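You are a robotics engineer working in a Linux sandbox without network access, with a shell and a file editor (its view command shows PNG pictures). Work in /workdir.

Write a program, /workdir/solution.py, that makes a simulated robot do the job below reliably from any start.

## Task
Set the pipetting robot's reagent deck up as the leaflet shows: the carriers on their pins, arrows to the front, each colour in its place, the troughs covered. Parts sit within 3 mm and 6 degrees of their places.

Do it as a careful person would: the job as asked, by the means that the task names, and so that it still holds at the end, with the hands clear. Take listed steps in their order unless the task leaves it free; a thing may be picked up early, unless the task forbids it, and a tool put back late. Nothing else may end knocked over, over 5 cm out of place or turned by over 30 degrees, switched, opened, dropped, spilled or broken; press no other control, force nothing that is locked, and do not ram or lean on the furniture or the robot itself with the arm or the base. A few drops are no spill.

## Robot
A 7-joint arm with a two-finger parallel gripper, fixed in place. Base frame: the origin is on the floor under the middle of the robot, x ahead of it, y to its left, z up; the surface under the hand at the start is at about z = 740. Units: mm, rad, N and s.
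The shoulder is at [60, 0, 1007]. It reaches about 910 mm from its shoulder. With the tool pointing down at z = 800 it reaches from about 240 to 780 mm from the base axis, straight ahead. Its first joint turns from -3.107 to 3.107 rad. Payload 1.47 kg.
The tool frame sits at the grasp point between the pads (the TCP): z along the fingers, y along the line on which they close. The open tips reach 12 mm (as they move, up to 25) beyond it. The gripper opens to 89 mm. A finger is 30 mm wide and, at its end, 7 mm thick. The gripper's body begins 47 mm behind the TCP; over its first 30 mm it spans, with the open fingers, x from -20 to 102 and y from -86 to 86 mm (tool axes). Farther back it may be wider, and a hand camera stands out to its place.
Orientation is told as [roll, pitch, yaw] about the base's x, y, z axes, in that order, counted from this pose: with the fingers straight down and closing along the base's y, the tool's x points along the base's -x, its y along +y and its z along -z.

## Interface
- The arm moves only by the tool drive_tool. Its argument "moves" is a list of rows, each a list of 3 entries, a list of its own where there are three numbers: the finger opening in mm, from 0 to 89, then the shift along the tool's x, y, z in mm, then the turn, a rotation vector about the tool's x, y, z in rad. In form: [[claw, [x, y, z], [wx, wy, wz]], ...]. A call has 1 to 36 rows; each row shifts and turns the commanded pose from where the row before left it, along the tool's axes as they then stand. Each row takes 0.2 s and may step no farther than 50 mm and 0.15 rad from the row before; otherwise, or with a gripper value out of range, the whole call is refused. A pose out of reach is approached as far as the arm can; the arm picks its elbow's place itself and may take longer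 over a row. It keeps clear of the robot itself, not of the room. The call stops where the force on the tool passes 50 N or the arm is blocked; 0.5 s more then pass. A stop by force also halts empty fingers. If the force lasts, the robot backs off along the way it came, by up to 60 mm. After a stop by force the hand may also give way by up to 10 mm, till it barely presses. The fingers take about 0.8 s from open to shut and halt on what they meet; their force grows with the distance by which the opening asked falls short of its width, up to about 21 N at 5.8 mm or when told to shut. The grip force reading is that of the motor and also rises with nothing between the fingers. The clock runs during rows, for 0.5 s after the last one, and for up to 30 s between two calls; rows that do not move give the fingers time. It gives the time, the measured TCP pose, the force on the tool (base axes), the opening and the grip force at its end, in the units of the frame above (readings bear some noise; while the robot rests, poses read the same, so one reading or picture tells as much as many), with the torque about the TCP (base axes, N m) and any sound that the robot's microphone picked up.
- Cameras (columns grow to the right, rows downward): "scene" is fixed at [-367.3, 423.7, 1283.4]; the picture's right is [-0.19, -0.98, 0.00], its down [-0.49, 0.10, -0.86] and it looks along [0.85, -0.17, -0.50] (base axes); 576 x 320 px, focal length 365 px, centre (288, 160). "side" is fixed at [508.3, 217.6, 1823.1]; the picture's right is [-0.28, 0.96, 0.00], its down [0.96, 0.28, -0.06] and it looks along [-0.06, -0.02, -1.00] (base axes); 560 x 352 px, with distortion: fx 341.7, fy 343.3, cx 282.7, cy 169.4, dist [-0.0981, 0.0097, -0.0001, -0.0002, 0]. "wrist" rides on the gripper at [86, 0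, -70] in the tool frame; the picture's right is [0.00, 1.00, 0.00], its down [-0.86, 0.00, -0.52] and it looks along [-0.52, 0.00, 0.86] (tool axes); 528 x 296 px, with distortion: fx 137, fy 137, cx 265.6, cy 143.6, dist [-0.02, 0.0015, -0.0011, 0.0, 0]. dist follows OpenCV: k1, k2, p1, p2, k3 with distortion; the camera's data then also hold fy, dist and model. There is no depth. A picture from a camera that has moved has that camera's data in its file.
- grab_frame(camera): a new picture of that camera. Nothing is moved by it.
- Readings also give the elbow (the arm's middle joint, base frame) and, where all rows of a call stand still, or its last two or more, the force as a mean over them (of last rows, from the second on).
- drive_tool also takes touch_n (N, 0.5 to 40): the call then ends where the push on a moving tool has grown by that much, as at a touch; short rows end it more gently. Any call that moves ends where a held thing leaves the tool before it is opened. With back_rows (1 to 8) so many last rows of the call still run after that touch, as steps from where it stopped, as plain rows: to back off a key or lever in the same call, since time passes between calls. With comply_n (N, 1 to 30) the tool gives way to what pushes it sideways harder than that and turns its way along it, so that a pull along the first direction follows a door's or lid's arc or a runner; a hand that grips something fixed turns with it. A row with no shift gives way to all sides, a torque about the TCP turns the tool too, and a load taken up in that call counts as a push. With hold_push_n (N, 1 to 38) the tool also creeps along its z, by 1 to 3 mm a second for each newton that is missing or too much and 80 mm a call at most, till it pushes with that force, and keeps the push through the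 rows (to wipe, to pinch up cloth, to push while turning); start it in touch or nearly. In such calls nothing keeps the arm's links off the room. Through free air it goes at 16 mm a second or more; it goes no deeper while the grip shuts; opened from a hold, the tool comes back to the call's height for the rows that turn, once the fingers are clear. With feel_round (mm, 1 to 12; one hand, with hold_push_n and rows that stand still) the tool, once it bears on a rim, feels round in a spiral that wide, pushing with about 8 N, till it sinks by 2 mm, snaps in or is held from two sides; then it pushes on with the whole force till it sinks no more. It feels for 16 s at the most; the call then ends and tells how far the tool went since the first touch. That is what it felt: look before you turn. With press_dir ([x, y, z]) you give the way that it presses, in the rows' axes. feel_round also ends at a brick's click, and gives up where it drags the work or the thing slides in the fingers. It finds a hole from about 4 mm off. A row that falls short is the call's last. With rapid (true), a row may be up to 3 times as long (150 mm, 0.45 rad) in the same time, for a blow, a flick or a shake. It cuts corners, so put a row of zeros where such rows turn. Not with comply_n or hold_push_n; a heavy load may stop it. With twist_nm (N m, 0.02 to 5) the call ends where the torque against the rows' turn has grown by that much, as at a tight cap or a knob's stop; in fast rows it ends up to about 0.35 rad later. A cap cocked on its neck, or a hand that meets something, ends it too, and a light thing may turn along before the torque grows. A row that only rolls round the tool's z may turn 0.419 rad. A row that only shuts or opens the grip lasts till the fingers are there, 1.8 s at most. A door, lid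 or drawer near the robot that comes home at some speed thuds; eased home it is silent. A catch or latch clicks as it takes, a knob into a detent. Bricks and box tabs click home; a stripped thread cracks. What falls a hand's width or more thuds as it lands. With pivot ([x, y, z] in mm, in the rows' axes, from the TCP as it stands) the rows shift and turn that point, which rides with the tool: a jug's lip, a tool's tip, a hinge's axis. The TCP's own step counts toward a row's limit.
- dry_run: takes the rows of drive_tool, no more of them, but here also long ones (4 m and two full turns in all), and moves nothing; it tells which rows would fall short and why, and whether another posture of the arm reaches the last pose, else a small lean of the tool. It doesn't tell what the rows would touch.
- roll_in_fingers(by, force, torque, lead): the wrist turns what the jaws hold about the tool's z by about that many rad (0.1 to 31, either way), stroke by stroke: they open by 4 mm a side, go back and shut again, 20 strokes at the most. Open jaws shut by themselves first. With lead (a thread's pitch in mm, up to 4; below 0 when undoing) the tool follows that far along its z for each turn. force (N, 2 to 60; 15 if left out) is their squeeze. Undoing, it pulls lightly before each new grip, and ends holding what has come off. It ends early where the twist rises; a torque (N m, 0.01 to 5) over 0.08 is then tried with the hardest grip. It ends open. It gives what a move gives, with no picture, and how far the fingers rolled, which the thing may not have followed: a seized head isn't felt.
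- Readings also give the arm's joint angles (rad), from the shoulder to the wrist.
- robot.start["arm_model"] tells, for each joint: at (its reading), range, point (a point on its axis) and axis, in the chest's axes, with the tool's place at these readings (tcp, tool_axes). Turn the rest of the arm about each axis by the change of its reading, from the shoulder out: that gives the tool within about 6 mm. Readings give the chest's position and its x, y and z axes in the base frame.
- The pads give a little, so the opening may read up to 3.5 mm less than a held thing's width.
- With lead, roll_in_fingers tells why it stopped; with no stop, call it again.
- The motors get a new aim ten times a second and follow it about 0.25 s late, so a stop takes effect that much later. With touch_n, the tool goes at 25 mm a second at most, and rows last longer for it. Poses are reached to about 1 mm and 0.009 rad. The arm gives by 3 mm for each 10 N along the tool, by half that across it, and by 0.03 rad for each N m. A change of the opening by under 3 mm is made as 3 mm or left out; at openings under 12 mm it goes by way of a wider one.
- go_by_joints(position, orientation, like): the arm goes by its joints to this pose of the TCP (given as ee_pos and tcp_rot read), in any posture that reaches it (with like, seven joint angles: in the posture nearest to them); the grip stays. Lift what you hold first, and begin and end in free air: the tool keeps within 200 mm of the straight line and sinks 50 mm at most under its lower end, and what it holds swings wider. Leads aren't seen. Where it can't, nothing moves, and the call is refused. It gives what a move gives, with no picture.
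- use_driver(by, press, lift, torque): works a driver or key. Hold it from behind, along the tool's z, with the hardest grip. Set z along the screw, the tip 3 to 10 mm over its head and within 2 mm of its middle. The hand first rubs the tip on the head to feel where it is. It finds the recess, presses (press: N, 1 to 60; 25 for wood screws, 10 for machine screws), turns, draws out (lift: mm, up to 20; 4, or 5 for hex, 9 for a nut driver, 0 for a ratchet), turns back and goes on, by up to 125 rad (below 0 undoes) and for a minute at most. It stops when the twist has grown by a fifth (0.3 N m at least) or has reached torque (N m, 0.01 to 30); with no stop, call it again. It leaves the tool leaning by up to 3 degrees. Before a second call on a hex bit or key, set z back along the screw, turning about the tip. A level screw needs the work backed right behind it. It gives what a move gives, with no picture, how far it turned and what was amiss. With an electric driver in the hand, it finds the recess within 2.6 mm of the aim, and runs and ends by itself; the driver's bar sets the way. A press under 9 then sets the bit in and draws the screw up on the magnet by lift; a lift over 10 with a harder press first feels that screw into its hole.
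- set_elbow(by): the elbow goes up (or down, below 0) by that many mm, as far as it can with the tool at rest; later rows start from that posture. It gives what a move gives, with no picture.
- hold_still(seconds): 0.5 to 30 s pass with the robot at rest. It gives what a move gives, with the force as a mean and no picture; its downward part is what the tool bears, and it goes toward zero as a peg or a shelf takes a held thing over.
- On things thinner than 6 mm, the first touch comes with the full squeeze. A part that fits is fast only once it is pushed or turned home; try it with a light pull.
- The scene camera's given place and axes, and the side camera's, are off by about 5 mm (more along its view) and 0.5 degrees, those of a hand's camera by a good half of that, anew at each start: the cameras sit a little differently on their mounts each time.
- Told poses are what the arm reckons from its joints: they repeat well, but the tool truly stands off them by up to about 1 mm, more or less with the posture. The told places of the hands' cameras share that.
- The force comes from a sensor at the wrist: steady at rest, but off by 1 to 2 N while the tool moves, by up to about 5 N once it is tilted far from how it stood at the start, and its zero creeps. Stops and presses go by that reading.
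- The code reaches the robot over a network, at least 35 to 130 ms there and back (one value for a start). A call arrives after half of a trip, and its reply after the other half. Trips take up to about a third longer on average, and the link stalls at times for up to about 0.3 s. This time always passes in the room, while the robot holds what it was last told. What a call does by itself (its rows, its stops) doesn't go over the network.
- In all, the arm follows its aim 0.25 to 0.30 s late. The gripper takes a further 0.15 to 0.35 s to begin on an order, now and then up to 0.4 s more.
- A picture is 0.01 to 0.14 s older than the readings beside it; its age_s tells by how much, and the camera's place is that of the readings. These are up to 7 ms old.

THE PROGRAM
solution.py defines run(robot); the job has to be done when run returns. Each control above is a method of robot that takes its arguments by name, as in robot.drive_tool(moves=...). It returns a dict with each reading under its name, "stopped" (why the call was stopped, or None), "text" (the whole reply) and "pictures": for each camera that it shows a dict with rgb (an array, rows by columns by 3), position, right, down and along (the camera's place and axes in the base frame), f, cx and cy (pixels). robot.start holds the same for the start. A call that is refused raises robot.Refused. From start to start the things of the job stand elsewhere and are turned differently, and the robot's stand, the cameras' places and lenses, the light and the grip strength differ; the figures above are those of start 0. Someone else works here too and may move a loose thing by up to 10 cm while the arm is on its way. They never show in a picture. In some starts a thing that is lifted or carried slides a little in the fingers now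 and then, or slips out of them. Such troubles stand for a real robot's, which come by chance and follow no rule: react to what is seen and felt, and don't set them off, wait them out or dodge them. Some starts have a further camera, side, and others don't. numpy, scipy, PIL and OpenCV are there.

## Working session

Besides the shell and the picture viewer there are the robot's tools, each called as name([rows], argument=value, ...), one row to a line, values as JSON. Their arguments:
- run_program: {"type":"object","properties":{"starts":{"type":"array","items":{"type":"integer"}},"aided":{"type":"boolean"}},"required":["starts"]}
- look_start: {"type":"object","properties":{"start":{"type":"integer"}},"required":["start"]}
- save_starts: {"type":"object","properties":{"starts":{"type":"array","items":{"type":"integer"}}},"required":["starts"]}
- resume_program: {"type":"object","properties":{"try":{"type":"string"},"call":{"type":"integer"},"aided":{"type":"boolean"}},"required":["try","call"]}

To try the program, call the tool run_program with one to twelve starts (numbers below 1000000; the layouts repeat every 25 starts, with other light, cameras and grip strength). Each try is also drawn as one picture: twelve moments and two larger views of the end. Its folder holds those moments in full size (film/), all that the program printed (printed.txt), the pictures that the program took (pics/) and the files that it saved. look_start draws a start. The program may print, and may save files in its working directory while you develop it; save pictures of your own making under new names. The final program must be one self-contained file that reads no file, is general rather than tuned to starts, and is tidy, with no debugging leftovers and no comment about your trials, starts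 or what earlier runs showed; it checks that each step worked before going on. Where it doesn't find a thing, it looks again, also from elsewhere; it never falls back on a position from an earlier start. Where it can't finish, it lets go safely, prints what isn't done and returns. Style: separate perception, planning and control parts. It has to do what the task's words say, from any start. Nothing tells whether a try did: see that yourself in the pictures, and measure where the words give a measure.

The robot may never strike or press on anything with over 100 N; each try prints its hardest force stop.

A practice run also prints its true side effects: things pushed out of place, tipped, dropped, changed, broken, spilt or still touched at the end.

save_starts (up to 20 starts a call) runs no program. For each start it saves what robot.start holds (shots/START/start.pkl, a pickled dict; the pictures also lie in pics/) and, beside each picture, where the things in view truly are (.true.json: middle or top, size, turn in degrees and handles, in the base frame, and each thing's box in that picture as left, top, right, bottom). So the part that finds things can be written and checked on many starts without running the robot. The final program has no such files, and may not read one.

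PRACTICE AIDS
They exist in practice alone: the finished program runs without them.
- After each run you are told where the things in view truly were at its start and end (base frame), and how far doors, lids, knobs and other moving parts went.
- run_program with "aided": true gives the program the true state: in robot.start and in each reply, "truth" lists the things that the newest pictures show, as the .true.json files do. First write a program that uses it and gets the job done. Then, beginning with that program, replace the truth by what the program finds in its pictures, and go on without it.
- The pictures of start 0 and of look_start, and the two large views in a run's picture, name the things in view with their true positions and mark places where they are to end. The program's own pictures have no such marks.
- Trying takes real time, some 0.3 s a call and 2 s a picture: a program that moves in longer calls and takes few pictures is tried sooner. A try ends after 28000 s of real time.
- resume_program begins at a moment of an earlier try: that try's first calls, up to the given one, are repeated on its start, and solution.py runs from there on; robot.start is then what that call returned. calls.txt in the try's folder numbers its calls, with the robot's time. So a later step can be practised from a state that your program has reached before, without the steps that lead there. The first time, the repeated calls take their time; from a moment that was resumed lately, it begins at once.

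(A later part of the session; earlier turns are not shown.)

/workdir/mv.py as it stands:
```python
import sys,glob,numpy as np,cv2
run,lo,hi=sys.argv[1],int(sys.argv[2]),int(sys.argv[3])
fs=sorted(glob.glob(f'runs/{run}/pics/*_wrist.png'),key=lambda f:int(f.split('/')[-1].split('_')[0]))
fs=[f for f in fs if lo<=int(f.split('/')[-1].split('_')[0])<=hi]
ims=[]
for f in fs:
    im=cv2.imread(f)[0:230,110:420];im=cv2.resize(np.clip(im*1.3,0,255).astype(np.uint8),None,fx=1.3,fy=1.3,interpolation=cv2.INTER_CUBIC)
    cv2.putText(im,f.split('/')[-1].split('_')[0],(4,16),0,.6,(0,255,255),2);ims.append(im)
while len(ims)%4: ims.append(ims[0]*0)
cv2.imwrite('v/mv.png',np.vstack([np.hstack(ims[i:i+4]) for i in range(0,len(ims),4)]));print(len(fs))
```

run_program(starts=[517,524,600,603,604,606,608,609,611,612,613,623], aided=true)

```text
start 517: the program ran to its end; ended at 1552 s after 520 calls; force stops 0; side effects: none; picture: runs/033_start517/film.png
truly, at the start (base frame, mm): deck plate middle [421.0, 392.0, 761.0], turned -45.0 degrees; trough carrier middle [111.0, 710.0, 750.0], turned -52.0 degrees; vial carrier middle [243.0, 632.0, 758.0], turned 125.0 degrees; tip carrier middle [281.0, 532.0, 758.0], turned -45.0 degrees; reagent trough middle [594.0, 318.0, 768.0], turned -45.0 degrees; trough lid middle [724.0, 198.0, 759.0], turned -10.0 degrees; reagent trough middle [669.0, 245.0, 768.0], turned -19.0 degrees; trough lid middle [665.0, 115.0, 759.0], turned -177.0 degrees; dye vial middle [234.0, 331.0, 769.0], turned -155.0 degrees; dye vial middle [470.0, 222.0, 777.0], turned 176.0 degrees; dye vial middle [569.0, 206.0, 777.0], turned -99.0 degrees; dye vial middle [363.0, 226.0, 769.0], turned 136.0 degrees; pipette tip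 rack middle [811.0, 364.0, 763.0], turned 24.0 degrees; used tip cup middle [492.0, 80.0, 771.0], turned -119.0 degrees; deck kit board middle [410.0, 382.0, 752.0], turned -45.0 degrees; deck leaflet middle [616.0, 596.0, 873.0], turned -31.0 degrees
truly, at the end (base frame, mm): deck plate middle [421.0, 392.0, 761.0], turned -45.0 degrees; trough carrier middle [363.0, 451.0, 773.0], turned -45.0 degrees; vial carrier middle [420.0, 392.0, 773.0], turned -45.0 degrees; tip carrier middle [479.0, 335.0, 773.0], turned -45.0 degrees; reagent trough middle [339.0, 427.0, 788.0], turned -45.0 degrees; trough lid middle [339.0, 427.0, 812.0], turned -45.0 degrees; reagent trough middle [388.0, 476.0, 788.0], turned -45.0 degrees; trough lid middle [388.0, 476.0, 812.0], turned 135.0 degrees; dye vial middle [382.0, 355.0, 797.0], turned -177.0 degrees; dye vial middle [408.0, 380.0, 797.0], turned -94.0 degrees; dye vial middle [434.0, 405.0, 797.0], turned -72.0 degrees; dye vial middle [459.0, 430.0, 797.0], turned 140.0 degrees; pipette tip rack middle [455.0, 311.0, 791.0], turned 135.0 degrees; used tip cup middle [507.0, 363.0, 795.0], turned -52.0 degrees; deck kit board middle [410.0, 382.0, 752.0], turned -45.0 degrees; deck leaflet middle [616.0, 596.0, 873.0], turned -31.0 degrees
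[94] trough carrier: the fingers met something; [111] trough carrier: it slipped out of the fingers; [413] tip rack: it slipped out of the fingers; [520] The deck is set up.
rss 430 calls 520 pics 166 cpu 408 sim 1551.9 j3 -0.42 0.66

start 524: the program ran to its end; ended at 1221 s after 432 calls; force stops 0; side effects: none; picture: runs/033_start524/film.png
truly, at the start (base frame, mm): deck plate middle [456.0, 216.0, 761.0], turned -45.0 degrees; trough carrier middle [177.0, 477.0, 758.0], turned -18.0 degrees; vial carrier middle [253.0, 419.0, 758.0], turned -45.0 degrees; tip carrier middle [316.0, 356.0, 758.0], turned -45.0 degrees; reagent trough middle [629.0, 141.0, 768.0], turned -45.0 degrees; trough lid middle [564.0, 76.0, 759.0], turned -45.0 degrees; reagent trough middle [659.0, 99.0, 768.0], turned -24.0 degrees; trough lid middle [439.0, 26.0, 759.0], turned -172.0 degrees; dye vial middle [585.0, -21.0, 777.0], turned -30.0 degrees; dye vial middle [699.0, 71.0, 777.0], turned -23.0 degrees; dye vial middle [804.0, 33.0, 777.0], turned -10.0 degrees; dye vial middle [729.0, 20.0, 777.0], turned 8.0 degrees; pipette tip rack middle [801.0, -31.0, 770.0], turned -132.0 degrees; used tip cup middle [626.0, -122.0, 775.0], turned -45.0 degrees; deck kit board middle [445.0, 205.0, 752.0], turned -45.0 degrees; deck leaflet middle [649.0, 396.0, 873.0], turned -44.0 degrees
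truly, at the end (base frame, mm): deck plate middle [454.0, 215.0, 761.0], turned -44.0 degrees; trough carrier middle [396.0, 272.0, 773.0], turned -44.0 degrees; vial carrier middle [455.0, 215.0, 773.0], turned -45.0 degrees; tip carrier middle [513.0, 158.0, 773.0], turned -45.0 degrees; reagent trough middle [372.0, 248.0, 788.0], turned -45.0 degrees; trough lid middle [372.0, 248.0, 812.0], turned -45.0 degrees; reagent trough middle [420.0, 297.0, 788.0], turned -45.0 degrees; trough lid middle [420.0, 297.0, 812.0], turned 135.0 degrees; dye vial middle [417.0, 177.0, 797.0], turned -5.0 degrees; dye vial middle [442.0, 203.0, 797.0], turned 50.0 degrees; dye vial middle [468.0, 228.0, 797.0], turned -10.0 degrees; dye vial middle [493.0, 254.0, 797.0], turned 47.0 degrees; pipette tip rack middle [490.0, 134.0, 791.0], turned 135.0 degrees; used tip cup middle [542.0, 187.0, 795.0], turned -21.0 degrees; deck kit board middle [446.0, 205.0, 752.0], turned -45.0 degrees; deck leaflet middle [649.0, 396.0, 873.0], turned -44.0 degrees
[432] The deck is set up.
rss 385 calls 432 pics 123 cpu 185 sim 1221.0 j3 -0.41 0.43

start 600: the program ran to its end; ended at 1023 s after 375 calls; force stops 0; side effects: none; picture: runs/033_start600/film.png
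truly, at the start (base frame, mm): deck plate middle [421.0, 251.0, 761.0], turned -45.0 degrees; trough carrier middle [163.0, 509.0, 758.0], turned -45.0 degrees; vial carrier middle [236.0, 438.0, 758.0], turned -45.0 degrees; tip carrier middle [281.0, 391.0, 758.0], turned -45.0 degrees; reagent trough middle [583.0, 169.0, 768.0], turned -135.0 degrees; trough lid middle [643.0, -76.0, 759.0], turned 128.0 degrees; reagent trough middle [636.0, 134.0, 768.0], turned -45.0 degrees; trough lid middle [520.0, 95.0, 759.0], turned 40.0 degrees; dye vial middle [695.0, -22.0, 777.0], turned -32.0 degrees; dye vial middle [772.0, 217.0, 769.0], turned -48.0 degrees; dye vial middle [364.0, 110.0, 777.0], turned 63.0 degrees; dye vial middle [774.0, 13.0, 769.0], turned 172.0 degrees; pipette tip rack middle [733.0, 57.0, 771.0], turned 120.0 degrees; used tip cup middle [780.0, 130.0, 767.0], turned -152.0 degrees; draining peg middle [722.0, -211.0, 793.0], turned -45.0 degrees; draining peg middle [756.0, -177.0, 793.0], turned -45.0 degrees
truly, at the end (base frame, mm): deck plate middle [421.0, 251.0, 761.0], turned -45.0 degrees; trough carrier middle [363.0, 309.0, 773.0], turned -45.0 degrees; vial carrier middle [421.0, 252.0, 773.0], turned -45.0 degrees; tip carrier middle [479.0, 194.0, 773.0], turned -45.0 degrees; reagent trough middle [339.0, 285.0, 788.0], turned -45.0 degrees; trough lid middle [339.0, 285.0, 812.0], turned 135.0 degrees; reagent trough middle [389.0, 334.0, 788.0], turned -45.0 degrees; trough lid middle [389.0, 334.0, 812.0], turned 135.0 degrees; dye vial middle [383.0, 214.0, 797.0], turned 25.0 degrees; dye vial middle [408.0, 239.0, 797.0], turned 111.0 degrees; dye vial middle [434.0, 265.0, 797.0], turned 87.0 degrees; dye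 vial middle [460.0, 290.0, 797.0], turned -94.0 degrees; pipette tip rack middle [455.0, 170.0, 791.0], turned 135.0 degrees; used tip cup middle [508.0, 222.0, 795.0], turned -156.0 degrees; deck kit board middle [410.0, 240.0, 752.0], turned -45.0 degrees; deck leaflet middle [638.0, 428.0, 873.0], turned -44.0 degrees
[139] brown trough: it is not between the fingers; [375] The deck is set up.
rss 386 calls 375 pics 116 cpu 193 sim 1023.1 j3 -0.59 0.57

start 603: the program ran to its end; ended at 869 s after 349 calls; force stops 0; side effects: none; picture: runs/033_start603/film.png
truly, at the start (base frame, mm): deck plate middle [409.0, 384.0, 761.0], turned -46.0 degrees; trough carrier middle [157.0, 647.0, 758.0], turned -46.0 degrees; vial carrier middle [211.0, 591.0, 758.0], turned -46.0 degrees; tip carrier middle [272.0, 527.0, 758.0], turned -46.0 degrees; reagent trough middle [581.0, 306.0, 768.0], turned -46.0 degrees; trough lid middle [709.0, 104.0, 759.0], turned -18.0 degrees; reagent trough middle [623.0, 263.0, 768.0], turned -46.0 degrees; trough lid middle [753.0, 168.0, 759.0], turned 29.0 degrees; dye vial middle [340.0, 254.0, 777.0], turned 88.0 degrees; dye vial middle [747.0, 298.0, 769.0], turned 143.0 degrees; dye vial middle [537.0, 202.0, 777.0], turned -72.0 degrees; dye vial middle [392.0, 220.0, 777.0], turned -88.0 degrees; pipette tip rack middle [643.0, 54.0, 771.0], turned 129.0 degrees; used tip cup middle [603.0, 187.0, 775.0], turned -40.0 degrees; draining peg middle [722.0, -70.0, 793.0], turned -45.0 degrees
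truly, at the end (base frame, mm): deck plate middle [409.0, 384.0, 761.0], turned -46.0 degrees; trough carrier middle [353.0, 443.0, 773.0], turned -46.0 degrees; vial carrier middle [410.0, 384.0, 773.0], turned -46.0 degrees; tip carrier middle [466.0, 325.0, 773.0], turned -46.0 degrees; reagent trough middle [328.0, 419.0, 788.0], turned -46.0 degrees; trough lid middle [378.0, 468.0, 812.0], turned -46.0 degrees; reagent trough middle [378.0, 468.0, 788.0], turned -46.0 degrees; trough lid middle [328.0, 419.0, 812.0], turned 134.0 degrees; dye vial middle [371.0, 347.0, 797.0], turned 139.0 degrees; dye vial middle [397.0, 372.0, 797.0], turned 164.0 degrees; dye vial middle [423.0, 397.0, 797.0], turned -31.0 degrees; dye vial middle [448.0, 422.0, 797.0], turned -71.0 degrees; pipette tip rack middle [441.0, 302.0, 791.0], turned 134.0 degrees; used tip cup middle [496.0, 352.0, 795.0], turned -14.0 degrees; deck kit board middle [399.0, 373.0, 752.0], turned -46.0 degrees; deck leaflet middle [593.0, 575.0, 873.0], turned -44.0 degrees
[349] The deck is set up.
rss 374 calls 349 pics 110 cpu 177 sim 868.7 j3 -0.53 0.38

start 604: the program ran to its end; ended at 935 s after 354 calls; force stops 0; side effects: none; picture: runs/033_start604/film.png
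truly, at the start (base frame, mm): deck plate middle [456.0, 286.0, 761.0], turned -45.0 degrees; trough carrier middle [189.0, 558.0, 758.0], turned 122.0 degrees; vial carrier middle [253.0, 489.0, 758.0], turned -45.0 degrees; tip carrier middle [316.0, 426.0, 758.0], turned -45.0 degrees; reagent trough middle [634.0, 233.0, 768.0], turned 142.0 degrees; trough lid middle [655.0, 71.0, 759.0], turned -42.0 degrees; reagent trough middle [672.0, 170.0, 768.0], turned -45.0 degrees; trough lid middle [529.0, -18.0, 757.0], turned 142.0 degrees; dye vial middle [814.0, 268.0, 769.0], turned -113.0 degrees; dye vial middle [640.0, 118.0, 777.0], turned 7.0 degrees; dye vial middle [397.0, 100.0, 769.0], turned 70.0 degrees; dye vial middle [742.0, 220.0, 769.0], turned -158.0 degrees; pipette tip rack middle [735.0, 106.0, 771.0], turned -45.0 degrees; used tip cup middle [638.0, -85.0, 775.0], turned 65.0 degrees; deck kit board middle [445.0, 276.0, 752.0], turned -45.0 degrees; deck leaflet middle [639.0, 467.0, 873.0], turned -47.0 degrees
truly, at the end (base frame, mm): deck plate middle [456.0, 286.0, 761.0], turned -45.0 degrees; trough carrier middle [398.0, 345.0, 773.0], turned -45.0 degrees; vial carrier middle [456.0, 287.0, 773.0], turned -45.0 degrees; tip carrier middle [515.0, 228.0, 773.0], turned -45.0 degrees; reagent trough middle [374.0, 320.0, 788.0], turned -45.0 degrees; trough lid middle [375.0, 321.0, 812.0], turned -45.0 degrees; reagent trough middle [423.0, 370.0, 788.0], turned -45.0 degrees; trough lid middle [423.0, 369.0, 812.0], turned 135.0 degrees; dye vial middle [418.0, 249.0, 797.0], turned 175.0 degrees; dye vial middle [444.0, 275.0, 797.0], turned 40.0 degrees; dye vial middle [469.0, 300.0, 797.0], turned 96.0 degrees; dye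 vial middle [495.0, 325.0, 797.0], turned -137.0 degrees; pipette tip rack middle [491.0, 204.0, 791.0], turned -45.0 degrees; used tip cup middle [543.0, 256.0, 795.0], turned 97.0 degrees; deck kit board middle [446.0, 276.0, 752.0], turned -45.0 degrees; deck leaflet middle [639.0, 467.0, 873.0], turned -47.0 degrees
[354] The deck is set up.
rss 376 calls 354 pics 110 cpu 182 sim 935.2 j3 -0.35 0.92

start 606: the program ran to its end; ended at 1014 s after 360 calls; force stops 0; side effects: none; picture: runs/033_start606/film.png
truly, at the start (base frame, mm): deck plate middle [425.0, 330.0, 761.0], turned -90.0 degrees; trough carrier middle [425.0, 695.0, 758.0], turned -90.0 degrees; vial carrier middle [425.0, 617.0, 758.0], turned -90.0 degrees; tip carrier middle [459.0, 542.0, 758.0], turned 98.0 degrees; reagent trough middle [495.0, 155.0, 768.0], turned -90.0 degrees; trough lid middle [469.0, -78.0, 759.0], turned -130.0 degrees; reagent trough middle [500.0, 43.0, 768.0], turned 3.0 degrees; trough lid middle [263.0, 156.0, 752.0], turned 180.0 degrees; dye vial middle [296.0, -26.0, 777.0], turned -56.0 degrees; dye vial middle [553.0, 115.0, 769.0], turned -109.0 degrees; dye vial middle [344.0, -47.0, 777.0], turned 152.0 degrees; dye vial middle [251.0, -63.0, 769.0], turned -61.0 degrees; pipette tip rack middle [703.0, 44.0, 763.0], turned -83.0 degrees; used tip cup middle [359.0, 137.0, 775.0], turned -24.0 degrees; deck kit board middle [410.0, 330.0, 752.0], turned -90.0 degrees; deck leaflet middle [695.0, 321.0, 873.0], turned -85.0 degrees
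truly, at the end (base frame, mm): deck plate middle [425.0, 330.0, 761.0], turned -90.0 degrees; trough carrier middle [425.0, 412.0, 773.0], turned -90.0 degrees; vial carrier middle [425.0, 330.0, 773.0], turned -90.0 degrees; tip carrier middle [425.0, 248.0, 773.0], turned -90.0 degrees; reagent trough middle [390.0, 412.0, 788.0], turned -89.0 degrees; trough lid middle [460.0, 412.0, 812.0], turned 90.0 degrees; reagent trough middle [460.0, 412.0, 788.0], turned -90.0 degrees; trough lid middle [391.0, 413.0, 812.0], turned 91.0 degrees; dye vial middle [372.0, 330.0, 797.0], turned -15.0 degrees; dye vial middle [408.0, 330.0, 797.0], turned -80.0 degrees; dye vial middle [444.0, 330.0, 797.0], turned 155.0 degrees; dye vial middle [480.0, 331.0, 797.0], turned -20.0 degrees; pipette tip rack middle [392.0, 249.0, 791.0], turned 90.0 degrees; used tip cup middle [465.0, 248.0, 795.0], turned -18.0 degrees; deck kit board middle [410.0, 330.0, 752.0], turned -90.0 degrees; deck leaflet middle [695.0, 321.0, 873.0], turned -85.0 degrees
[360] The deck is set up.
rss 375 calls 360 pics 110 cpu 203 sim 1014.2 j3 -1.15 0.57

start 608: the program ran to its end; ended at 1193 s after 428 calls; force stops 0; side effects: none; picture: runs/033_start608/film.png
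truly, at the start (base frame, mm): deck plate middle [385.0, 357.0, 761.0], turned -45.0 degrees; trough carrier middle [127.0, 615.0, 758.0], turned -45.0 degrees; vial carrier middle [182.0, 560.0, 758.0], turned -45.0 degrees; tip carrier middle [264.0, 523.0, 758.0], turned 128.0 degrees; reagent trough middle [559.0, 283.0, 768.0], turned -45.0 degrees; trough lid middle [752.0, 218.0, 751.0], turned 32.0 degrees; reagent trough middle [601.0, 240.0, 768.0], turned -45.0 degrees; trough lid middle [664.0, 213.0, 759.0], turned -174.0 degrees; dye vial middle [341.0, 174.0, 769.0], turned -158.0 degrees; dye vial middle [559.0, 100.0, 777.0], turned 125.0 degrees; dye vial middle [687.0, 286.0, 769.0], turned -169.0 degrees; dye vial middle [622.0, -2.0, 769.0], turned 87.0 degrees; pipette tip rack middle [682.0, 122.0, 771.0], turned 43.0 degrees; used tip cup middle [766.0, 312.0, 767.0], turned 12.0 degrees; deck kit board middle [375.0, 346.0, 752.0], turned -45.0 degrees
truly, at the end (base frame, mm): deck plate middle [385.0, 357.0, 761.0], turned -45.0 degrees; trough carrier middle [328.0, 416.0, 773.0], turned -45.0 degrees; vial carrier middle [386.0, 358.0, 773.0], turned -45.0 degrees; tip carrier middle [444.0, 299.0, 773.0], turned -45.0 degrees; reagent trough middle [303.0, 392.0, 788.0], turned -45.0 degrees; trough lid middle [303.0, 392.0, 812.0], turned 135.0 degrees; reagent trough middle [353.0, 440.0, 788.0], turned -45.0 degrees; trough lid middle [353.0, 440.0, 812.0], turned 135.0 degrees; dye vial middle [348.0, 319.0, 797.0], turned -138.0 degrees; dye vial middle [373.0, 345.0, 797.0], turned 158.0 degrees; dye vial middle [398.0, 371.0, 797.0], turned -141.0 degrees; dye vial middle [424.0, 396.0, 797.0], turned 93.0 degrees; pipette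 tip rack middle [420.0, 275.0, 791.0], turned 135.0 degrees; used tip cup middle [472.0, 327.0, 795.0], turned 33.0 degrees; deck kit board middle [375.0, 347.0, 752.0], turned -45.0 degrees; deck leaflet middle [569.0, 572.0, 873.0], turned -48.0 degrees
[45] tip carrier: things have moved; [66] tip carrier: it slipped out of the fingers; [83] tip carrier: it slipped out of the fingers; [428] The deck is set up.
rss 397 calls 428 pics 135 cpu 225 sim 1193.0 j3 -0.43 0.67

start 609: the program did not end by itself; ended at 580 s after 252 calls; force stops 0; side effects: deck lid0 on the floor; picture: runs/033_start609/film.png
truly, at the start (base frame, mm): deck plate middle [491.0, 251.0, 761.0], turned -45.0 degrees; trough carrier middle [248.0, 532.0, 758.0], turned -52.0 degrees; vial carrier middle [289.0, 454.0, 758.0], turned -45.0 degrees; tip carrier middle [368.0, 425.0, 758.0], turned -53.0 degrees; reagent trough middle [665.0, 177.0, 768.0], turned -45.0 degrees; trough lid middle [496.0, 16.0, 755.0], turned 53.0 degrees; reagent trough middle [707.0, 134.0, 768.0], turned -45.0 degrees; trough lid middle [664.0, -5.0, 759.0], turned 55.0 degrees; dye vial middle [706.0, -110.0, 777.0], turned 67.0 degrees; dye vial middle [801.0, 152.0, 769.0], turned -171.0 degrees; dye vial middle [646.0, -97.0, 777.0], turned 9.0 degrees; dye vial middle [557.0, -25.0, 777.0], turned -140.0 degrees; pipette tip rack middle [759.0, 98.0, 771.0], turned -108.0 degrees; used tip cup middle [793.0, 6.0, 775.0], turned -116.0 degrees; deck kit board middle [481.0, 240.0, 752.0], turned -45.0 degrees
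truly, at the end (base frame, mm): deck plate middle [491.0, 251.0, 761.0], turned -45.0 degrees; trough carrier middle [434.0, 309.0, 773.0], turned -45.0 degrees; vial carrier middle [491.0, 251.0, 773.0], turned -45.0 degrees; tip carrier middle [550.0, 193.0, 773.0], turned -45.0 degrees; reagent trough middle [410.0, 285.0, 788.0], turned -45.0 degrees; trough lid middle [375.0, 113.0, 11.0], turned 109.0 degrees; reagent trough middle [459.0, 334.0, 788.0], turned -45.0 degrees; trough lid middle [410.0, 284.0, 812.0], turned 135.0 degrees; dye vial middle [706.0, -110.0, 777.0], turned 67.0 degrees; dye vial middle [801.0, 152.0, 769.0], turned -171.0 degrees; dye vial middle [646.0, -97.0, 777.0], turned 9.0 degrees; dye vial middle [557.0, -26.0, 777.0], turned -140.0 degrees; pipette tip rack middle [759.0, 98.0, 771.0], turned -108.0 degrees; used tip cup middle [793.0, 6.0, 775.0], turned -116.0 degrees; draining peg middle [827.0, -177.0, 793.0], turned -45.0 degrees; draining peg middle [793.0, -211.0, 793.0], turned -45.0 degrees

start 611: the program ran to its end; ended at 911 s after 347 calls; force stops 0; side effects: none; picture: runs/033_start611/film.png
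truly, at the start (base frame, mm): deck plate middle [456.0, 286.0, 761.0], turned -45.0 degrees; trough carrier middle [198.0, 544.0, 758.0], turned -45.0 degrees; vial carrier middle [253.0, 489.0, 758.0], turned -45.0 degrees; tip carrier middle [353.0, 424.0, 758.0], turned -42.0 degrees; reagent trough middle [629.0, 212.0, 768.0], turned -45.0 degrees; trough lid middle [556.0, 103.0, 759.0], turned 147.0 degrees; reagent trough middle [672.0, 170.0, 768.0], turned -45.0 degrees; trough lid middle [621.0, 76.0, 759.0], turned -42.0 degrees; dye vial middle [388.0, 173.0, 777.0], turned 175.0 degrees; dye vial middle [689.0, -8.0, 777.0], turned 4.0 degrees; dye vial middle [874.0, 173.0, 769.0], turned -40.0 degrees; dye vial middle [754.0, 93.0, 777.0], turned -110.0 degrees; pipette tip rack middle [624.0, -74.0, 771.0], turned -15.0 degrees; used tip cup middle [538.0, -36.0, 770.0], turned 123.0 degrees; deck kit board middle [445.0, 276.0, 752.0], turned -45.0 degrees; deck leaflet middle [622.0, 462.0, 873.0], turned -43.0 degrees
truly, at the end (base frame, mm): deck plate middle [456.0, 286.0, 761.0], turned -45.0 degrees; trough carrier middle [398.0, 345.0, 773.0], turned -45.0 degrees; vial carrier middle [457.0, 286.0, 773.0], turned -45.0 degrees; tip carrier middle [514.0, 229.0, 773.0], turned -45.0 degrees; reagent trough middle [374.0, 321.0, 788.0], turned -45.0 degrees; trough lid middle [423.0, 369.0, 812.0], turned 135.0 degrees; reagent trough middle [424.0, 370.0, 788.0], turned -45.0 degrees; trough lid middle [374.0, 321.0, 812.0], turned -45.0 degrees; dye vial middle [419.0, 249.0, 797.0], turned -179.0 degrees; dye vial middle [444.0, 274.0, 797.0], turned 55.0 degrees; dye vial middle [470.0, 299.0, 797.0], turned -149.0 degrees;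 dye vial middle [495.0, 325.0, 797.0], turned -75.0 degrees; pipette tip rack middle [491.0, 205.0, 791.0], turned -45.0 degrees; used tip cup middle [543.0, 258.0, 795.0], turned 175.0 degrees; deck kit board middle [445.0, 276.0, 752.0], turned -45.0 degrees; deck leaflet middle [622.0, 462.0, 873.0], turned -43.0 degrees
[347] The deck is set up.
rss 379 calls 347 pics 110 cpu 182 sim 910.7 j3 -0.38 0.43

start 612: the program ran to its end; ended at 992 s after 368 calls; force stops 0; side effects: none; picture: runs/033_start612/film.png
truly, at the start (base frame, mm): deck plate middle [491.0, 322.0, 761.0], turned -45.0 degrees; trough carrier middle [230.0, 613.0, 758.0], turned 129.0 degrees; vial carrier middle [289.0, 525.0, 758.0], turned -45.0 degrees; tip carrier middle [351.0, 462.0, 758.0], turned -45.0 degrees; reagent trough middle [665.0, 247.0, 768.0], turned -45.0 degrees; trough lid middle [384.0, 208.0, 758.0], turned 135.0 degrees; reagent trough middle [723.0, 189.0, 768.0], turned 114.0 degrees; trough lid middle [703.0, 79.0, 759.0], turned -166.0 degrees; dye vial middle [844.0, 110.0, 777.0], turned -28.0 degrees; dye vial middle [489.0, 122.0, 777.0], turned -166.0 degrees; dye vial middle [795.0, 59.0, 777.0], turned 43.0 degrees; dye vial middle [614.0, -54.0, 769.0], turned 113.0 degrees; pipette tip rack middle [831.0, 186.0, 768.0], turned -6.0 degrees; used tip cup middle [756.0, -21.0, 771.0], turned -10.0 degrees; deck kit board middle [481.0, 311.0, 752.0], turned -45.0 degrees
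truly, at the end (base frame, mm): deck plate middle [491.0, 322.0, 761.0], turned -45.0 degrees; trough carrier middle [434.0, 380.0, 773.0], turned -45.0 degrees; vial carrier middle [492.0, 322.0, 773.0], turned -45.0 degrees; tip carrier middle [550.0, 264.0, 773.0], turned -45.0 degrees; reagent trough middle [409.0, 356.0, 788.0], turned -45.0 degrees; trough lid middle [458.0, 405.0, 812.0], turned 135.0 degrees; reagent trough middle [459.0, 405.0, 788.0], turned 135.0 degrees; trough lid middle [409.0, 356.0, 812.0], turned -45.0 degrees; dye vial middle [454.0, 284.0, 797.0], turned -20.0 degrees; dye vial middle [479.0, 310.0, 797.0], turned -142.0 degrees; dye vial middle [505.0, 335.0, 797.0], turned 90.0 degrees; dye vial middle [530.0, 361.0, 797.0], turned 161.0 degrees; pipette tip rack middle [526.0, 240.0, 791.0], turned 135.0 degrees; used tip cup middle [579.0, 292.0, 795.0], turned 24.0 degrees; deck kit board middle [481.0, 311.0, 752.0], turned -45.0 degrees; deck leaflet middle [686.0, 532.0, 873.0], turned -55.0 degrees
[90] trough carrier: things have moved; [368] The deck is set up.
rss 380 calls 368 pics 115 cpu 201 sim 992.0 j3 -0.54 0.49

start 613: the program ran to its end; ended at 1309 s after 477 calls; force stops 0; side effects: none; picture: runs/033_start613/film.png
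truly, at the start (base frame, mm): deck plate middle [425.0, -170.0, 761.0], turned -90.0 degrees; trough carrier middle [425.0, 195.0, 758.0], turned -90.0 degrees; vial carrier middle [425.0, 117.0, 758.0], turned -90.0 degrees; tip carrier middle [464.0, 21.0, 758.0], turned -88.0 degrees; reagent trough middle [495.0, -345.0, 768.0], turned -90.0 degrees; trough lid middle [402.0, -371.0, 759.0], turned -22.0 degrees; reagent trough middle [497.0, -456.0, 768.0], turned 89.0 degrees; trough lid middle [418.0, -450.0, 759.0], turned -141.0 degrees; dye vial middle [501.0, -574.0, 777.0], turned -124.0 degrees; dye vial middle [254.0, -263.0, 769.0], turned -174.0 degrees; dye vial middle [311.0, -574.0, 777.0], turned -32.0 degrees; dye vial middle [247.0, -418.0, 769.0], turned -32.0 degrees; pipette tip rack middle [600.0, -540.0, 763.0], turned 64.0 degrees; used tip cup middle [371.0, -549.0, 775.0], turned -87.0 degrees; draining peg middle [311.0, -710.0, 793.0], turned -90.0 degrees; draining peg middle [359.0, -710.0, 793.0], turned -90.0 degrees
truly, at the end (base frame, mm): deck plate middle [425.0, -170.0, 761.0], turned -90.0 degrees; trough carrier middle [425.0, -88.0, 773.0], turned -90.0 degrees; vial carrier middle [426.0, -170.0, 773.0], turned -90.0 degrees; tip carrier middle [426.0, -252.0, 773.0], turned -90.0 degrees; reagent trough middle [391.0, -88.0, 788.0], turned -90.0 degrees; trough lid middle [391.0, -87.0, 812.0], turned 90.0 degrees; reagent trough middle [461.0, -88.0, 788.0], turned 90.0 degrees; trough lid middle [461.0, -88.0, 812.0], turned 90.0 degrees; dye vial middle [372.0, -170.0, 797.0], turned 30.0 degrees; dye vial middle [408.0, -170.0, 797.0], turned -119.0 degrees; dye vial middle [444.0, -170.0, 797.0], turned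 -41.0 degrees; dye vial middle [480.0, -170.0, 797.0], turned 35.0 degrees; pipette tip rack middle [392.0, -251.0, 791.0], turned -90.0 degrees; used tip cup middle [466.0, -252.0, 795.0], turned -66.0 degrees; deck kit board middle [410.0, -170.0, 752.0], turned -90.0 degrees; deck leaflet middle [711.0, -189.0, 873.0], turned -80.0 degrees
[188] lid of the brown trough: the grip missed; [203] lid of the brown trough: the grip missed; [218] lid of the brown trough: the grip missed; [233] lid of the brown trough: the grip missed; [437] tip rack: it is not between the fingers; [476] The deck is set up.
rss 394 calls 476 pics 149 cpu 282 sim 1309.4 j3 -0.43 0.46

start 623: the program ran to its end; ended at 1314 s after 475 calls; force stops 0; side effects: none; picture: runs/033_start623/film.png
truly, at the start (base frame, mm): deck plate middle [425.0, 230.0, 761.0], turned -90.0 degrees; trough carrier middle [471.0, 636.0, 758.0], turned 92.0 degrees; vial carrier middle [425.0, 517.0, 758.0], turned -90.0 degrees; tip carrier middle [425.0, 428.0, 758.0], turned -90.0 degrees; reagent trough middle [490.0, 77.0, 768.0], turned 94.0 degrees; trough lid middle [377.0, -178.0, 759.0], turned -119.0 degrees; reagent trough middle [495.0, -5.0, 768.0], turned -90.0 degrees; trough lid middle [402.0, -5.0, 759.0], turned -90.0 degrees; dye vial middle [250.0, -52.0, 769.0], turned -34.0 degrees; dye vial middle [245.0, 336.0, 769.0], turned 93.0 degrees; dye vial middle [281.0, -173.0, 777.0], turned -110.0 degrees; dye vial middle [250.0, 132.0, 769.0], turned 34.0 degrees; pipette tip rack middle [686.0, -56.0, 763.0], turned 37.0 degrees; used tip cup middle [257.0, 69.0, 771.0], turned -35.0 degrees; deck kit board middle [410.0, 230.0, 752.0], turned -90.0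 degrees; deck leaflet middle [691.0, 218.0, 873.0], turned -81.0 degrees
truly, at the end (base frame, mm): deck plate middle [425.0, 230.0, 761.0], turned -90.0 degrees; trough carrier middle [425.0, 312.0, 773.0], turned -90.0 degrees; vial carrier middle [425.0, 231.0, 773.0], turned -90.0 degrees; tip carrier middle [425.0, 148.0, 773.0], turned -90.0 degrees; reagent trough middle [390.0, 312.0, 788.0], turned 90.0 degrees; trough lid middle [390.0, 312.0, 812.0], turned -90.0 degrees; reagent trough middle [460.0, 313.0, 788.0], turned -90.0 degrees; trough lid middle [460.0, 312.0, 812.0], turned 90.0 degrees; dye vial middle [372.0, 230.0, 797.0], turned 1.0 degrees; dye vial middle [408.0, 231.0, 797.0], turned 32.0 degrees; dye vial middle [444.0, 230.0, 797.0], turned -89.0 degrees; dye vial middle [480.0, 231.0, 797.0], turned 4.0 degrees; pipette tip rack middle [392.0, 148.0, 791.0], turned -90.0 degrees; used tip cup middle [466.0, 149.0, 795.0], turned -9.0 degrees; deck kit board middle [410.0, 230.0, 752.0], turned -90.0 degrees; deck leaflet middle [691.0, 218.0, 873.0], turned -81.0 degrees
[218] lid of the brown trough: the grip missed; [233] lid of the brown trough: the grip missed; [250] lid of the brown trough: it slipped out of the fingers; [475] The deck is set up.
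rss 404 calls 475 pics 146 cpu 300 sim 1313.8 j3 -0.42 0.68
```

```bash
cd /workdir && ./show.sh 033_start623 205 285; echo; grep -E "STOPPED|felt|pushed|landed|SHORT|plan" runs/033_start524/dev.txt | cut -c1-200
```

```text
  [205] find lid of the white trough v[63, 64] @[-82. -35.  72.] ERR [ 0.2 -0.4 -1. ] yaw 0 tilt 0/0 home 6.82 free 6.86 c0.94 e0.55 n93
  [205] miss lid of the white trough [ 0.1 -0.1  0. ] tilt 0.000 yaw 0.003
  [209] find lid of the brown trough v[65, 66] @[235. -23.  13.] ERR [ 0.2 -0.4 -6.4] yaw 0 tilt 180/0 z[-0.  0. -1.] c0.93 e0.55 n100
  [209] plan lid of the brown trough PARK w51 lean 0.00->1.02 tw 0 grip [  6.   0. -16.] cost 16.77
lid of the brown trough: the grip missed
  [224] find lid of the brown trough v[69, 70] @[236. -22.  13.] ERR [ 0.5 -0.2 -6.1] yaw 0 tilt 180/0 z[-0.  0. -1.] c0.94 e0.56 n100
  [224] plan lid of the brown trough PARK w51 lean 0.00->1.02 tw 0 grip [  6.   0. -16.] cost 16.82
lid of the brown trough: the grip missed
  [239] find lid of the brown trough v[73, 74] @[235. -21.  14.] ERR [ 0.4 -0.6 -6. ] yaw -0 tilt 180/0 z[-0.  0. -1.] c0.94 e0.55 n100
  [239] plan lid of the brown trough PARK w58 lean 0.52->0.50 tw 0 grip [ 11.  -0. -11.] cost 15.24
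  [243] find lid of the brown trough v[75] @[235. -21.  19.] ERR [ 0.1 -0.4 -0.8] yaw -0 tilt 0/0 c0.83 e0.48 n82
  [243] find used tip cup v[75] @[ 163. -167.   28.] ERR [ 1.4 -2.2 -3.6] yaw -0 tilt 148/16 z[-0.2  0.5 -0.8] c0.73 e0.24 n50
  [243] NEIGHBOUR used tip cup 0.0
  [245] find lid of the brown trough v[76] @[235. -21.  19.] ERR [-0.1 -0.1 -0.7] yaw 0 tilt 0/0 c0.61 e0.46 n82
  [248] STOPPED drive_tool: stopped in row 31: the held thing left the tool; the commanded pose is | f [-0.6, 0.3, -0.1] w 46.8 j [-0.239, 0.215, -0.253, 2.238, 0.578, 1.031, -2.449]
lid of the brown trough: it slipped out of the fingers
  [256] find lid of the brown trough v[77, 78] @[288.  29.  18.] ERR [ 0.2 -0.  -1. ] yaw 0 tilt 122/122 z[-0.   0.9 -0.5] c0.87 e0.58 n107
  [256] plan lid of the brown trough PARK w58 lean 0.55->0.44 tw 0 grip [20. -0.  9.] cost 7.65
  [262] find lid of the brown trough v[80] @[291.  29.  18.] ERR [ 0.3 -2.9 -1.6] yaw -0 tilt 122/122 z[ 0.   0.9 -0.5] c0.32 e0.52 n79
  [266] in hand lid of the brown trough v[81] @[330.  30.  64.] ERR [ 0.1 -0.5 -3.9] yaw 1 tilt 65/65 z[-0.   0.9  0.4] slid [-2.  -0.   2.8] -0.000 [2.9 2.9 2.6 3.2 2.  3.3 2.7] c0.80 e0.53 n62
  [267] lowered short -2.0 f [-0.6, 0.0, -0.5] None
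  [268] landed short -2.7 f [-0.9, -0.2, 0.3] stopped in row 3: the force on the tool changed by as much a
  [278] find lid of the white trough v[82, 83, 84] @[-82. -35.  71.] ERR [ 0.4 -0.1 -1. ] yaw -0 tilt 0/0 home 6.43 free 6.42 c0.92 e0.54 n92
  [278] miss lid of the white trough [-0.2  0.1 -0. ] tilt 0.000 yaw -0.001
  [278] find brown trough v[82, 83, 84] @[-82.  35.  47.] ERR [ 0.8  0.2 -1. ] yaw 0 tilt 0/0 home 5.36 free 5.45 c0.82 e0.56 n74
  [278] miss brown trough [-0.5 -0.5 -0. ] tilt 0.000 yaw 0.003
  [278] find tip carrier v[82, 83, 84] @[82.  0. 32.] ERR [ 0.7 -0.8 -1. ] yaw 0 tilt 0/0 home 9.88 free 9.87 c0.91 e0.59 n186
  [278] miss tip carrier [-0.4  0.4 -0. ] tilt 0.000 yaw 0.001
  [278] find vial carrier v[82, 83, 84] @[-1.  0. 32.] ERR [ 0.4 -0.7 -1. ] yaw 0 tilt 0/0 home 9.80 free 9.77 c0.88 e0.65 n161
  [278] miss vial carrier [-0.5  0.1 -0. ] tilt 0.000 yaw 0.001

  [40] plan tip carrier seat w56 lean 0.00->0.00 tw 0 grip [ 0.  0. 27.] cost 0.30
  [52] pushed short 0.3 f [1.8, -1.6, 0.8] None
  [64] plan vial carrier seat w34 lean 0.00->0.00 tw 0 grip [ 0.  0. 30.] cost 0.36
  [76] pushed short 10.1 f [-0.2, -0.5, 0.5] stopped in row 3: the force on the tool changed by as much a
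  [77] pushed short 10.1 f [-0.1, -0.5, 0.6] stopped in row 3: the force on the tool changed by as much a
  [78] felt short 9.1 f [0.8, -2.2, 8.7] None
  [79] SHORT by [ 2.6 -1.2  5.4] [ 0.   -0.01 -0.03] j [ 0.58  0.18 -0.08  2.31  0.03  0.67 -0.35]
  [94] plan trough carrier seat w40 lean 0.00->0.00 tw 0 grip [ 0.  0. 29.] cost 0.30
  [106] pushed short 10.2 f [-0.5, -0.6, 0.0] stopped in row 3: the force on the tool changed by as much a
  [107] pushed short 10.1 f [-0.5, -0.5, 0.2] stopped in row 3: the force on the tool changed by as much a
  [108] felt short -0.0 f [8.9, -2.1, 4.0] None
  [110] SHORT by [ 6.6  -0.25  4.5 ] [ 0.   -0.   -0.02] j [ 0.62  0.04  0.07  2.39 -0.    0.71 -0.14]
  [120] plan white trough seat w58 lean 0.00->0.00 tw 0 grip [ 0.  0. 46.] cost 0.46
  [132] pushed short 14.8 f [0.3, 0.5, 0.1] stopped in row 3: the force on the tool changed by as much a
  [133] pushed short 14.7 f [0.1, 0.5, 0.3] stopped in row 4: the force on the tool changed by as much a
  [134] STOPPED drive_tool: stopped in row 4: it sank and bears again, or is held from two sides;  | f [0.8, 1.2, 0.7] w 58.1 j [0.768, 0.031, -0.093, 2.506, -0.002, 0.606, 1.449]
  [134] felt short 0.1 f [0.8, 1.2, 0.7] stopped in row 4: it sank and bears again, or is held from t
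  [147] plan brown trough seat w28 lean 0.00->0.00 tw 0 grip [ 0. 13. 50.] cost 0.69
  [159] pushed short 14.5 f [0.2, 0.0, 0.5] stopped in row 3: the force on the tool changed by as much a
  [160] pushed short 14.4 f [0.0, -0.1, 0.2] stopped in row 4: the force on the tool changed by as much a
  [161] STOPPED drive_tool: stopped in row 4: it sank and bears again, or is held from two sides;  | f [-0.2, 0.1, 1.1] w 28.1 j [0.295, 0.276, 0.403, 2.192, -0.166, 0.705, 0.019]
  [161] felt short -0.6 f [-0.2, 0.1, 1.1] stopped in row 4: it sank and bears again, or is held from t
  [174] plan lid of the white trough seat w12 lean 0.00->0.00 tw 0 grip [ 0.  0. 41.] cost 0.69
  [186] pushed short 8.1 f [0.2, 0.0, 0.2] stopped in row 3: the force on the tool changed by as much a
  [187] pushed short 7.7 f [0.1, 0.1, 0.5] stopped in row 4: the force on the tool changed by as much a
  [188] felt short 7.1 f [2.8, -6.5, 6.9] None
  [189] SHORT by [ 2.9 -3.2  4.5] [-0.   -0.01 -0.01] j [ 0.59 -0.08  0.11  2.47  0.01  0.72 -0.14]
  [193] pushed short 8.6 f [-0.2, 0.6, 0.9] stopped in row 4: the force on the tool changed by as much a
  [194] pushed short 8.5 f [0.0, 0.6, 1.8] stopped in row 4: the force on the tool changed by as much a
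  [195] STOPPED drive_tool: stopped in row 4: it sank and bears again, or is held from two sides;  | f [0.2, 0.9, 0.5] w 12.1 j [0.552, -0.024, 0.103, 2.466, 0.028, 0.726, -0.161]
  [195] felt short 3.1 f [0.2, 0.9, 0.5] stopped in row 4: it sank and bears again, or is held from t
  [203] plan lid of the white trough seat w12 lean 0.00->0.00 tw 0 grip [ 0.  0. 41.] cost 0.84
  [203] plan lid of the white trough seat w12 lean 0.00->0.00 tw 0 grip [ 0.  0. 41.] cost 0.84
  [215] pushed short 5.5 f [0.1, 0.8, 0.1] stopped in row 4: the force on the tool changed by as much a
  [216] pushed short 5.3 f [0.0, 0.8, 0.1] stopped in row 4: the force on the tool changed by as much a
  [217] felt short 4.2 f [-5.7, -0.3, 8.2] None
  [218] SHORT by [-1.6  1.4  3.8] [-0.  0. -0.] j [ 0.5  -0.05  0.16  2.44  0.03  0.73 -0.15]
  [222] pushed short 4.7 f [0.0, 0.3, 0.4] stopped in row 3: the force on the tool changed by as much a
  [223] pushed short 4.6 f [0.2, 0.6, 0.6] stopped in row 3: the force on the tool changed by as much a
  [224] felt short 3.7 f [-8.0, 6.2, 7.1] None
  [226] SHORT by [-2.78  3.08  2.49] [0.02 0.01 0.  ] j [ 0.48 -0.15  0.17  2.4   0.03  0.87 -0.18]
  [232] plan lid of the white trough seat w12 lean 0.14->0.00 tw 0 grip [ 0.  0. 41.] cost 0.73
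  [244] pushed short 2.0 f [-0.7, 0.5, 0.2] stopped in row 4: the force on the tool changed by as much a
  [256] plan lid of the brown trough seat w12 lean 0.00->0.00 tw 0 grip [ 0.  0. 41.] cost 0.74
  [268] pushed short 6.6 f [0.3, 1.4, 0.8] stopped in row 3: the force on the tool changed by as much a
  [269] pushed short 6.1 f [0.1, 1.1, 0.7] stopped in row 4: the force on the tool changed by as much a
  [270] felt short 2.5 f [-1.2, 2.3, 5.2] None
  [282] plan red vial seat w18 lean 0.00->0.00 tw 0 grip [ 0.  0. 51.] cost 0.33
  [294] landed short -0.6 f [-0.1, 1.2, -0.2] stopped in row 3: the force on the tool changed by as much a
  [306] plan yellow vial seat w18 lean 0.00->0.00 tw 0 grip [ 0.  0. 51.] cost 0.34
  [318] pushed short -0.1 f [-2.0, -2.2, 2.5] None
  [331] plan green vial seat w18 lean 0.26->0.26 tw 0 grip [ 0. -1. 57.] cost 0.71
  [355] plan blue vial seat w18 lean 0.00->0.00 tw 0 grip [ 0.  0. 51.] cost 0.33
  [367] pushed short 12.3 f [-2.0, 0.4, -0.2] stopped in row 3: the force on the tool changed by as much a
  [368] pushed short -0.4 f [-3.2, 0.1, 1.8] None
  [381] plan used tip cup seat w38 lean 0.00->0.00 tw 0 grip [ 0. -0. 51.] cost 0.39
  [404] plan tip rack seat w44 lean 0.27->0.52 tw 0 grip [-0. 11. 49.] cost 1.43
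  [417] pushed short 1.1 f [-0.8, 1.2, 0.5] stopped in row 6: the force on the tool changed by as much a
```

```bash
cd /workdir && ./show.sh 033_start524 0 150 | grep -v "^  \[36\]"; python3 mv.py 033_start524 20 31
```

```text
  [3] standing 0.7 0.5 309.0
  [6] standing 0.76 0.49 309.0
  [16] standing 0.65 0.58 70.0
  [35] find tip carrier v14 @[-198.   -0.   18.] ERR [-0.6 -0.2 -0. ] yaw -0 tilt 0/0 c0.93 e0.59 n186
  [35] find lid of the white trough v14 @[175. -22.  19.] ERR [-2.1 -0.5  0. ] yaw 0 tilt 0/0 c0.86 e0.47 n112
  [35] find lid of the brown trough v14 @[ 122. -145.   20.] ERR [-1.7  0.5  0.2] yaw 1 tilt 0/0 c0.89 e0.47 n109
  [35] find red vial v14 @[259. -75.  37.] ERR [-1.5 -0.2 -0.3] yaw -0 tilt 0/0 c0.61 e0.44 n63
  [35] find yellow vial v14 @[273.  71.  37.] ERR [-1.2  0.2 -0.8] yaw 0 tilt 0/0 c0.58 e0.46 n64
  [35] find green vial v14 @[375. 119.  37.] ERR [-1.  -0.3 -0.5] yaw 0 tilt 0/0 c0.74 e0.42 n59
  [35] find blue vial v14 @[331.  57.  37.] ERR [-1.4  0.2 -0.8] yaw 0 tilt 0/0 c0.67 e0.31 n60
  [35] find tip rack v14 @[419.  72.  30.] ERR [-0.8 -0.8  0.1] yaw -0 tilt 17/15 c0.83 e0.40 n65
  [35] find trough carrier v14 @[-381.  -14.   18.] ERR [ 0.1 -0.6 -0.1] yaw -0 tilt 7/0 c0.84 e0.44 n191
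  [35] find vial carrier v14 @[-287.   -1.   19.] ERR [-0.3 -0.1  0.3] yaw -0 tilt 0/0 c0.86 e0.57 n163
  [35] find white trough v14 @[175.  70.  28.] ERR [-1.3 -0.2 -0.6] yaw 0 tilt 0/0 c0.80 e0.53 n105
  [35] find brown trough v14 @[226.  61.  27.] ERR [-1.4 -1.1 -1.4] yaw -0 tilt 0/0 c0.80 e0.52 n83
  [35] find used tip cup v14 @[ 358. -117.   36.] ERR [-2.1  0.3  0.3] yaw 0 tilt 0/0 c0.79 e0.38 n67
  [40] find tip carrier v[16, 17] @[-198.   -1.   17.] ERR [-0.8 -0.7 -1.1] yaw -0 tilt 0/0 c0.94 e0.67 n158
  [40] plan tip carrier seat w56 lean 0.00->0.00 tw 0 grip [ 0.  0. 27.] cost 0.30
  [50] in hand tip carrier v[20] @[82.  0. 78.] ERR [-0.4 -0.6 -0.4] yaw -0 tilt 0/0 slid [-0.5 -0.5 -1. ] -0.003 [6.  6.  6.  6.  6.  4.7 6.1] c0.87 e0.64 n55
  [51] lowered short 10.7 f [0.2, -1.3, -0.5] stopped in row 15: the force on the tool changed by as much 
  [52] pushed short 0.3 f [1.8, -1.6, 0.8] None
  [60] find tip carrier v[21, 22] @[82.  1. 32.] ERR [-1.1  0.  -0.9] yaw -0 tilt 0/0 home 11.30 free 11.34 c0.93 e0.66 n188
  [60] miss tip carrier [-0.4  0.9 -0.1] tilt 0.000 yaw 0.001
  [64] find vial carrier v[23, 24] @[-287.   -1.   17.] ERR [-0.7 -1.  -1.1] yaw -0 tilt 0/0 c0.85 e0.70 n131
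  [64] plan vial carrier seat w34 lean 0.00->0.00 tw 0 grip [ 0.  0. 30.] cost 0.36
  [74] in hand vial carrier v[27] @[ 0.  1. 78.] ERR [-0.7 -0.3 -0.4] yaw -0 tilt 0/0 slid [ 0.7 -0.1 -0.6] -0.002 [6.1 6.1 6.1 6.1 6.1 3.5 6.4] c0.89 e0.64 n40
  [75] lowered short 10.1 f [-0.1, -0.2, 0.2] stopped in row 15: the force on the tool changed by as much 
  [76] pushed short 10.1 f [-0.2, -0.5, 0.5] stopped in row 3: the force on the tool changed by as much a
  [77] pushed short 10.1 f [-0.1, -0.5, 0.6] stopped in row 3: the force on the tool changed by as much a
  [78] felt short 9.1 f [0.8, -2.2, 8.7] None
  [79] SHORT by [ 2.6 -1.2  5.4] [ 0.   -0.01 -0.03] j [ 0.58  0.18 -0.08  2.31  0.03  0.67 -0.35]
  [81] in hand vial carrier v[28] @[ 0. -1. 69.] ERR [-0.3 -0.4 -0.2] yaw -0 tilt 0/0 slid [-0.1  0.2  8.6] -0.001 [5.9 5.9 5.8 6.  5.7 1.5 1.6] c0.90 e0.66 n40
  [82] lowered short 0.7 f [0.5, -0.6, 0.0] None
  [90] find vial carrier v[29, 30] @[-1. -0. 32.] ERR [-1.  -0.5 -0.9] yaw -0 tilt 0/0 home 9.91 free 9.94 c0.96 e0.60 n159
  [90] miss vial carrier [-0.7 -0.5 -0. ] tilt 0.000 yaw 0.002
  [94] find trough carrier v[31, 32] @[-382.  -15.   17.] ERR [-1.1 -0.9 -1.6] yaw -0 tilt 0/0 c0.87 e0.58 n167
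  [94] plan trough carrier seat w40 lean 0.00->0.00 tw 0 grip [ 0.  0. 29.] cost 0.30
  [104] in hand trough carrier v[35] @[-82.  -1.  78.] ERR [-0.7 -0.6 -0.8] yaw -0 tilt 0/0 slid [-0.1 -0.2 -1.4] -0.002 [5.5 5.5 5.5 5.5 5.4 5.4 5.5] c0.85 e0.62 n42
  [105] lowered short 10.4 f [-0.5, -0.6, -0.5] stopped in row 14: the force on the tool changed by as much 
  [106] pushed short 10.2 f [-0.5, -0.6, 0.0] stopped in row 3: the force on the tool changed by as much a
  [107] pushed short 10.1 f [-0.5, -0.5, 0.2] stopped in row 3: the force on the tool changed by as much a
  [108] felt short -0.0 f [8.9, -2.1, 4.0] None
  [110] SHORT by [ 6.6  -0.25  4.5 ] [ 0.   -0.   -0.02] j [ 0.62  0.04  0.07  2.39 -0.    0.71 -0.14]
  [116] find trough carrier v[36, 37] @[-83.  -4.  32.] ERR [-1.2 -0.  -1.6] yaw -1 tilt 0/0 home 7.66 free 9.80 c0.90 e0.59 n185
  [116] miss trough carrier [-1.2 -3.5 -0.8] tilt 0.000 yaw 0.013
  [120] find white trough v[38, 39] @[175.  71.  27.] ERR [-0.6  0.2 -1.2] yaw -0 tilt 0/0 c0.59 e0.63 n80
  [120] plan white trough seat w58 lean 0.00->0.00 tw 0 grip [ 0.  0. 46.] cost 0.46
  [130] in hand white trough v[42] @[-82. -35.  93.] ERR [-1.  -0.7 -1.1] yaw -0 tilt 0/0 slid [-0.   0.  -0.6] -0.001 [5.  5.  4.9 2.7 5.3 5.2 4.9] c0.79 e0.61 n55
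  [131] lowered short 15.2 f [-0.4, -0.1, 0.9] stopped in row 14: the force on the tool changed by as much 
  [132] pushed short 14.8 f [0.3, 0.5, 0.1] stopped in row 3: the force on the tool changed by as much a
  [133] pushed short 14.7 f [0.1, 0.5, 0.3] stopped in row 4: the force on the tool changed by as much a
  [134] STOPPED drive_tool: stopped in row 4: it sank and bears again, or is held from two sides;  | f [0.8, 1.2, 0.7] w 58.1 j [0.768, 0.031, -0.093, 2.506, -0.002, 0.606, 1.449]
  [134] felt short 0.1 f [0.8, 1.2, 0.7] stopped in row 4: it sank and bears again, or is held from t
  [142] find white trough v[43, 44] @[-82. -39.  47.] ERR [-0.5 -0.5 -1.3] yaw -0 tilt 0/0 home 4.20 free 5.70 c0.91 e0.53 n74
  [142] miss white trough [-0.2 -3.7 -0.4] tilt 0.000 yaw 0.021
  [147] find brown trough v[45, 46] @[226.  62.  27.] ERR [-1.  -0.6 -1.3] yaw -0 tilt 0/0 c0.86 e0.60 n80
  [147] plan brown trough seat w28 lean 0.00->0.00 tw 0 grip [ 0. 13. 50.] cost 0.69
5
```

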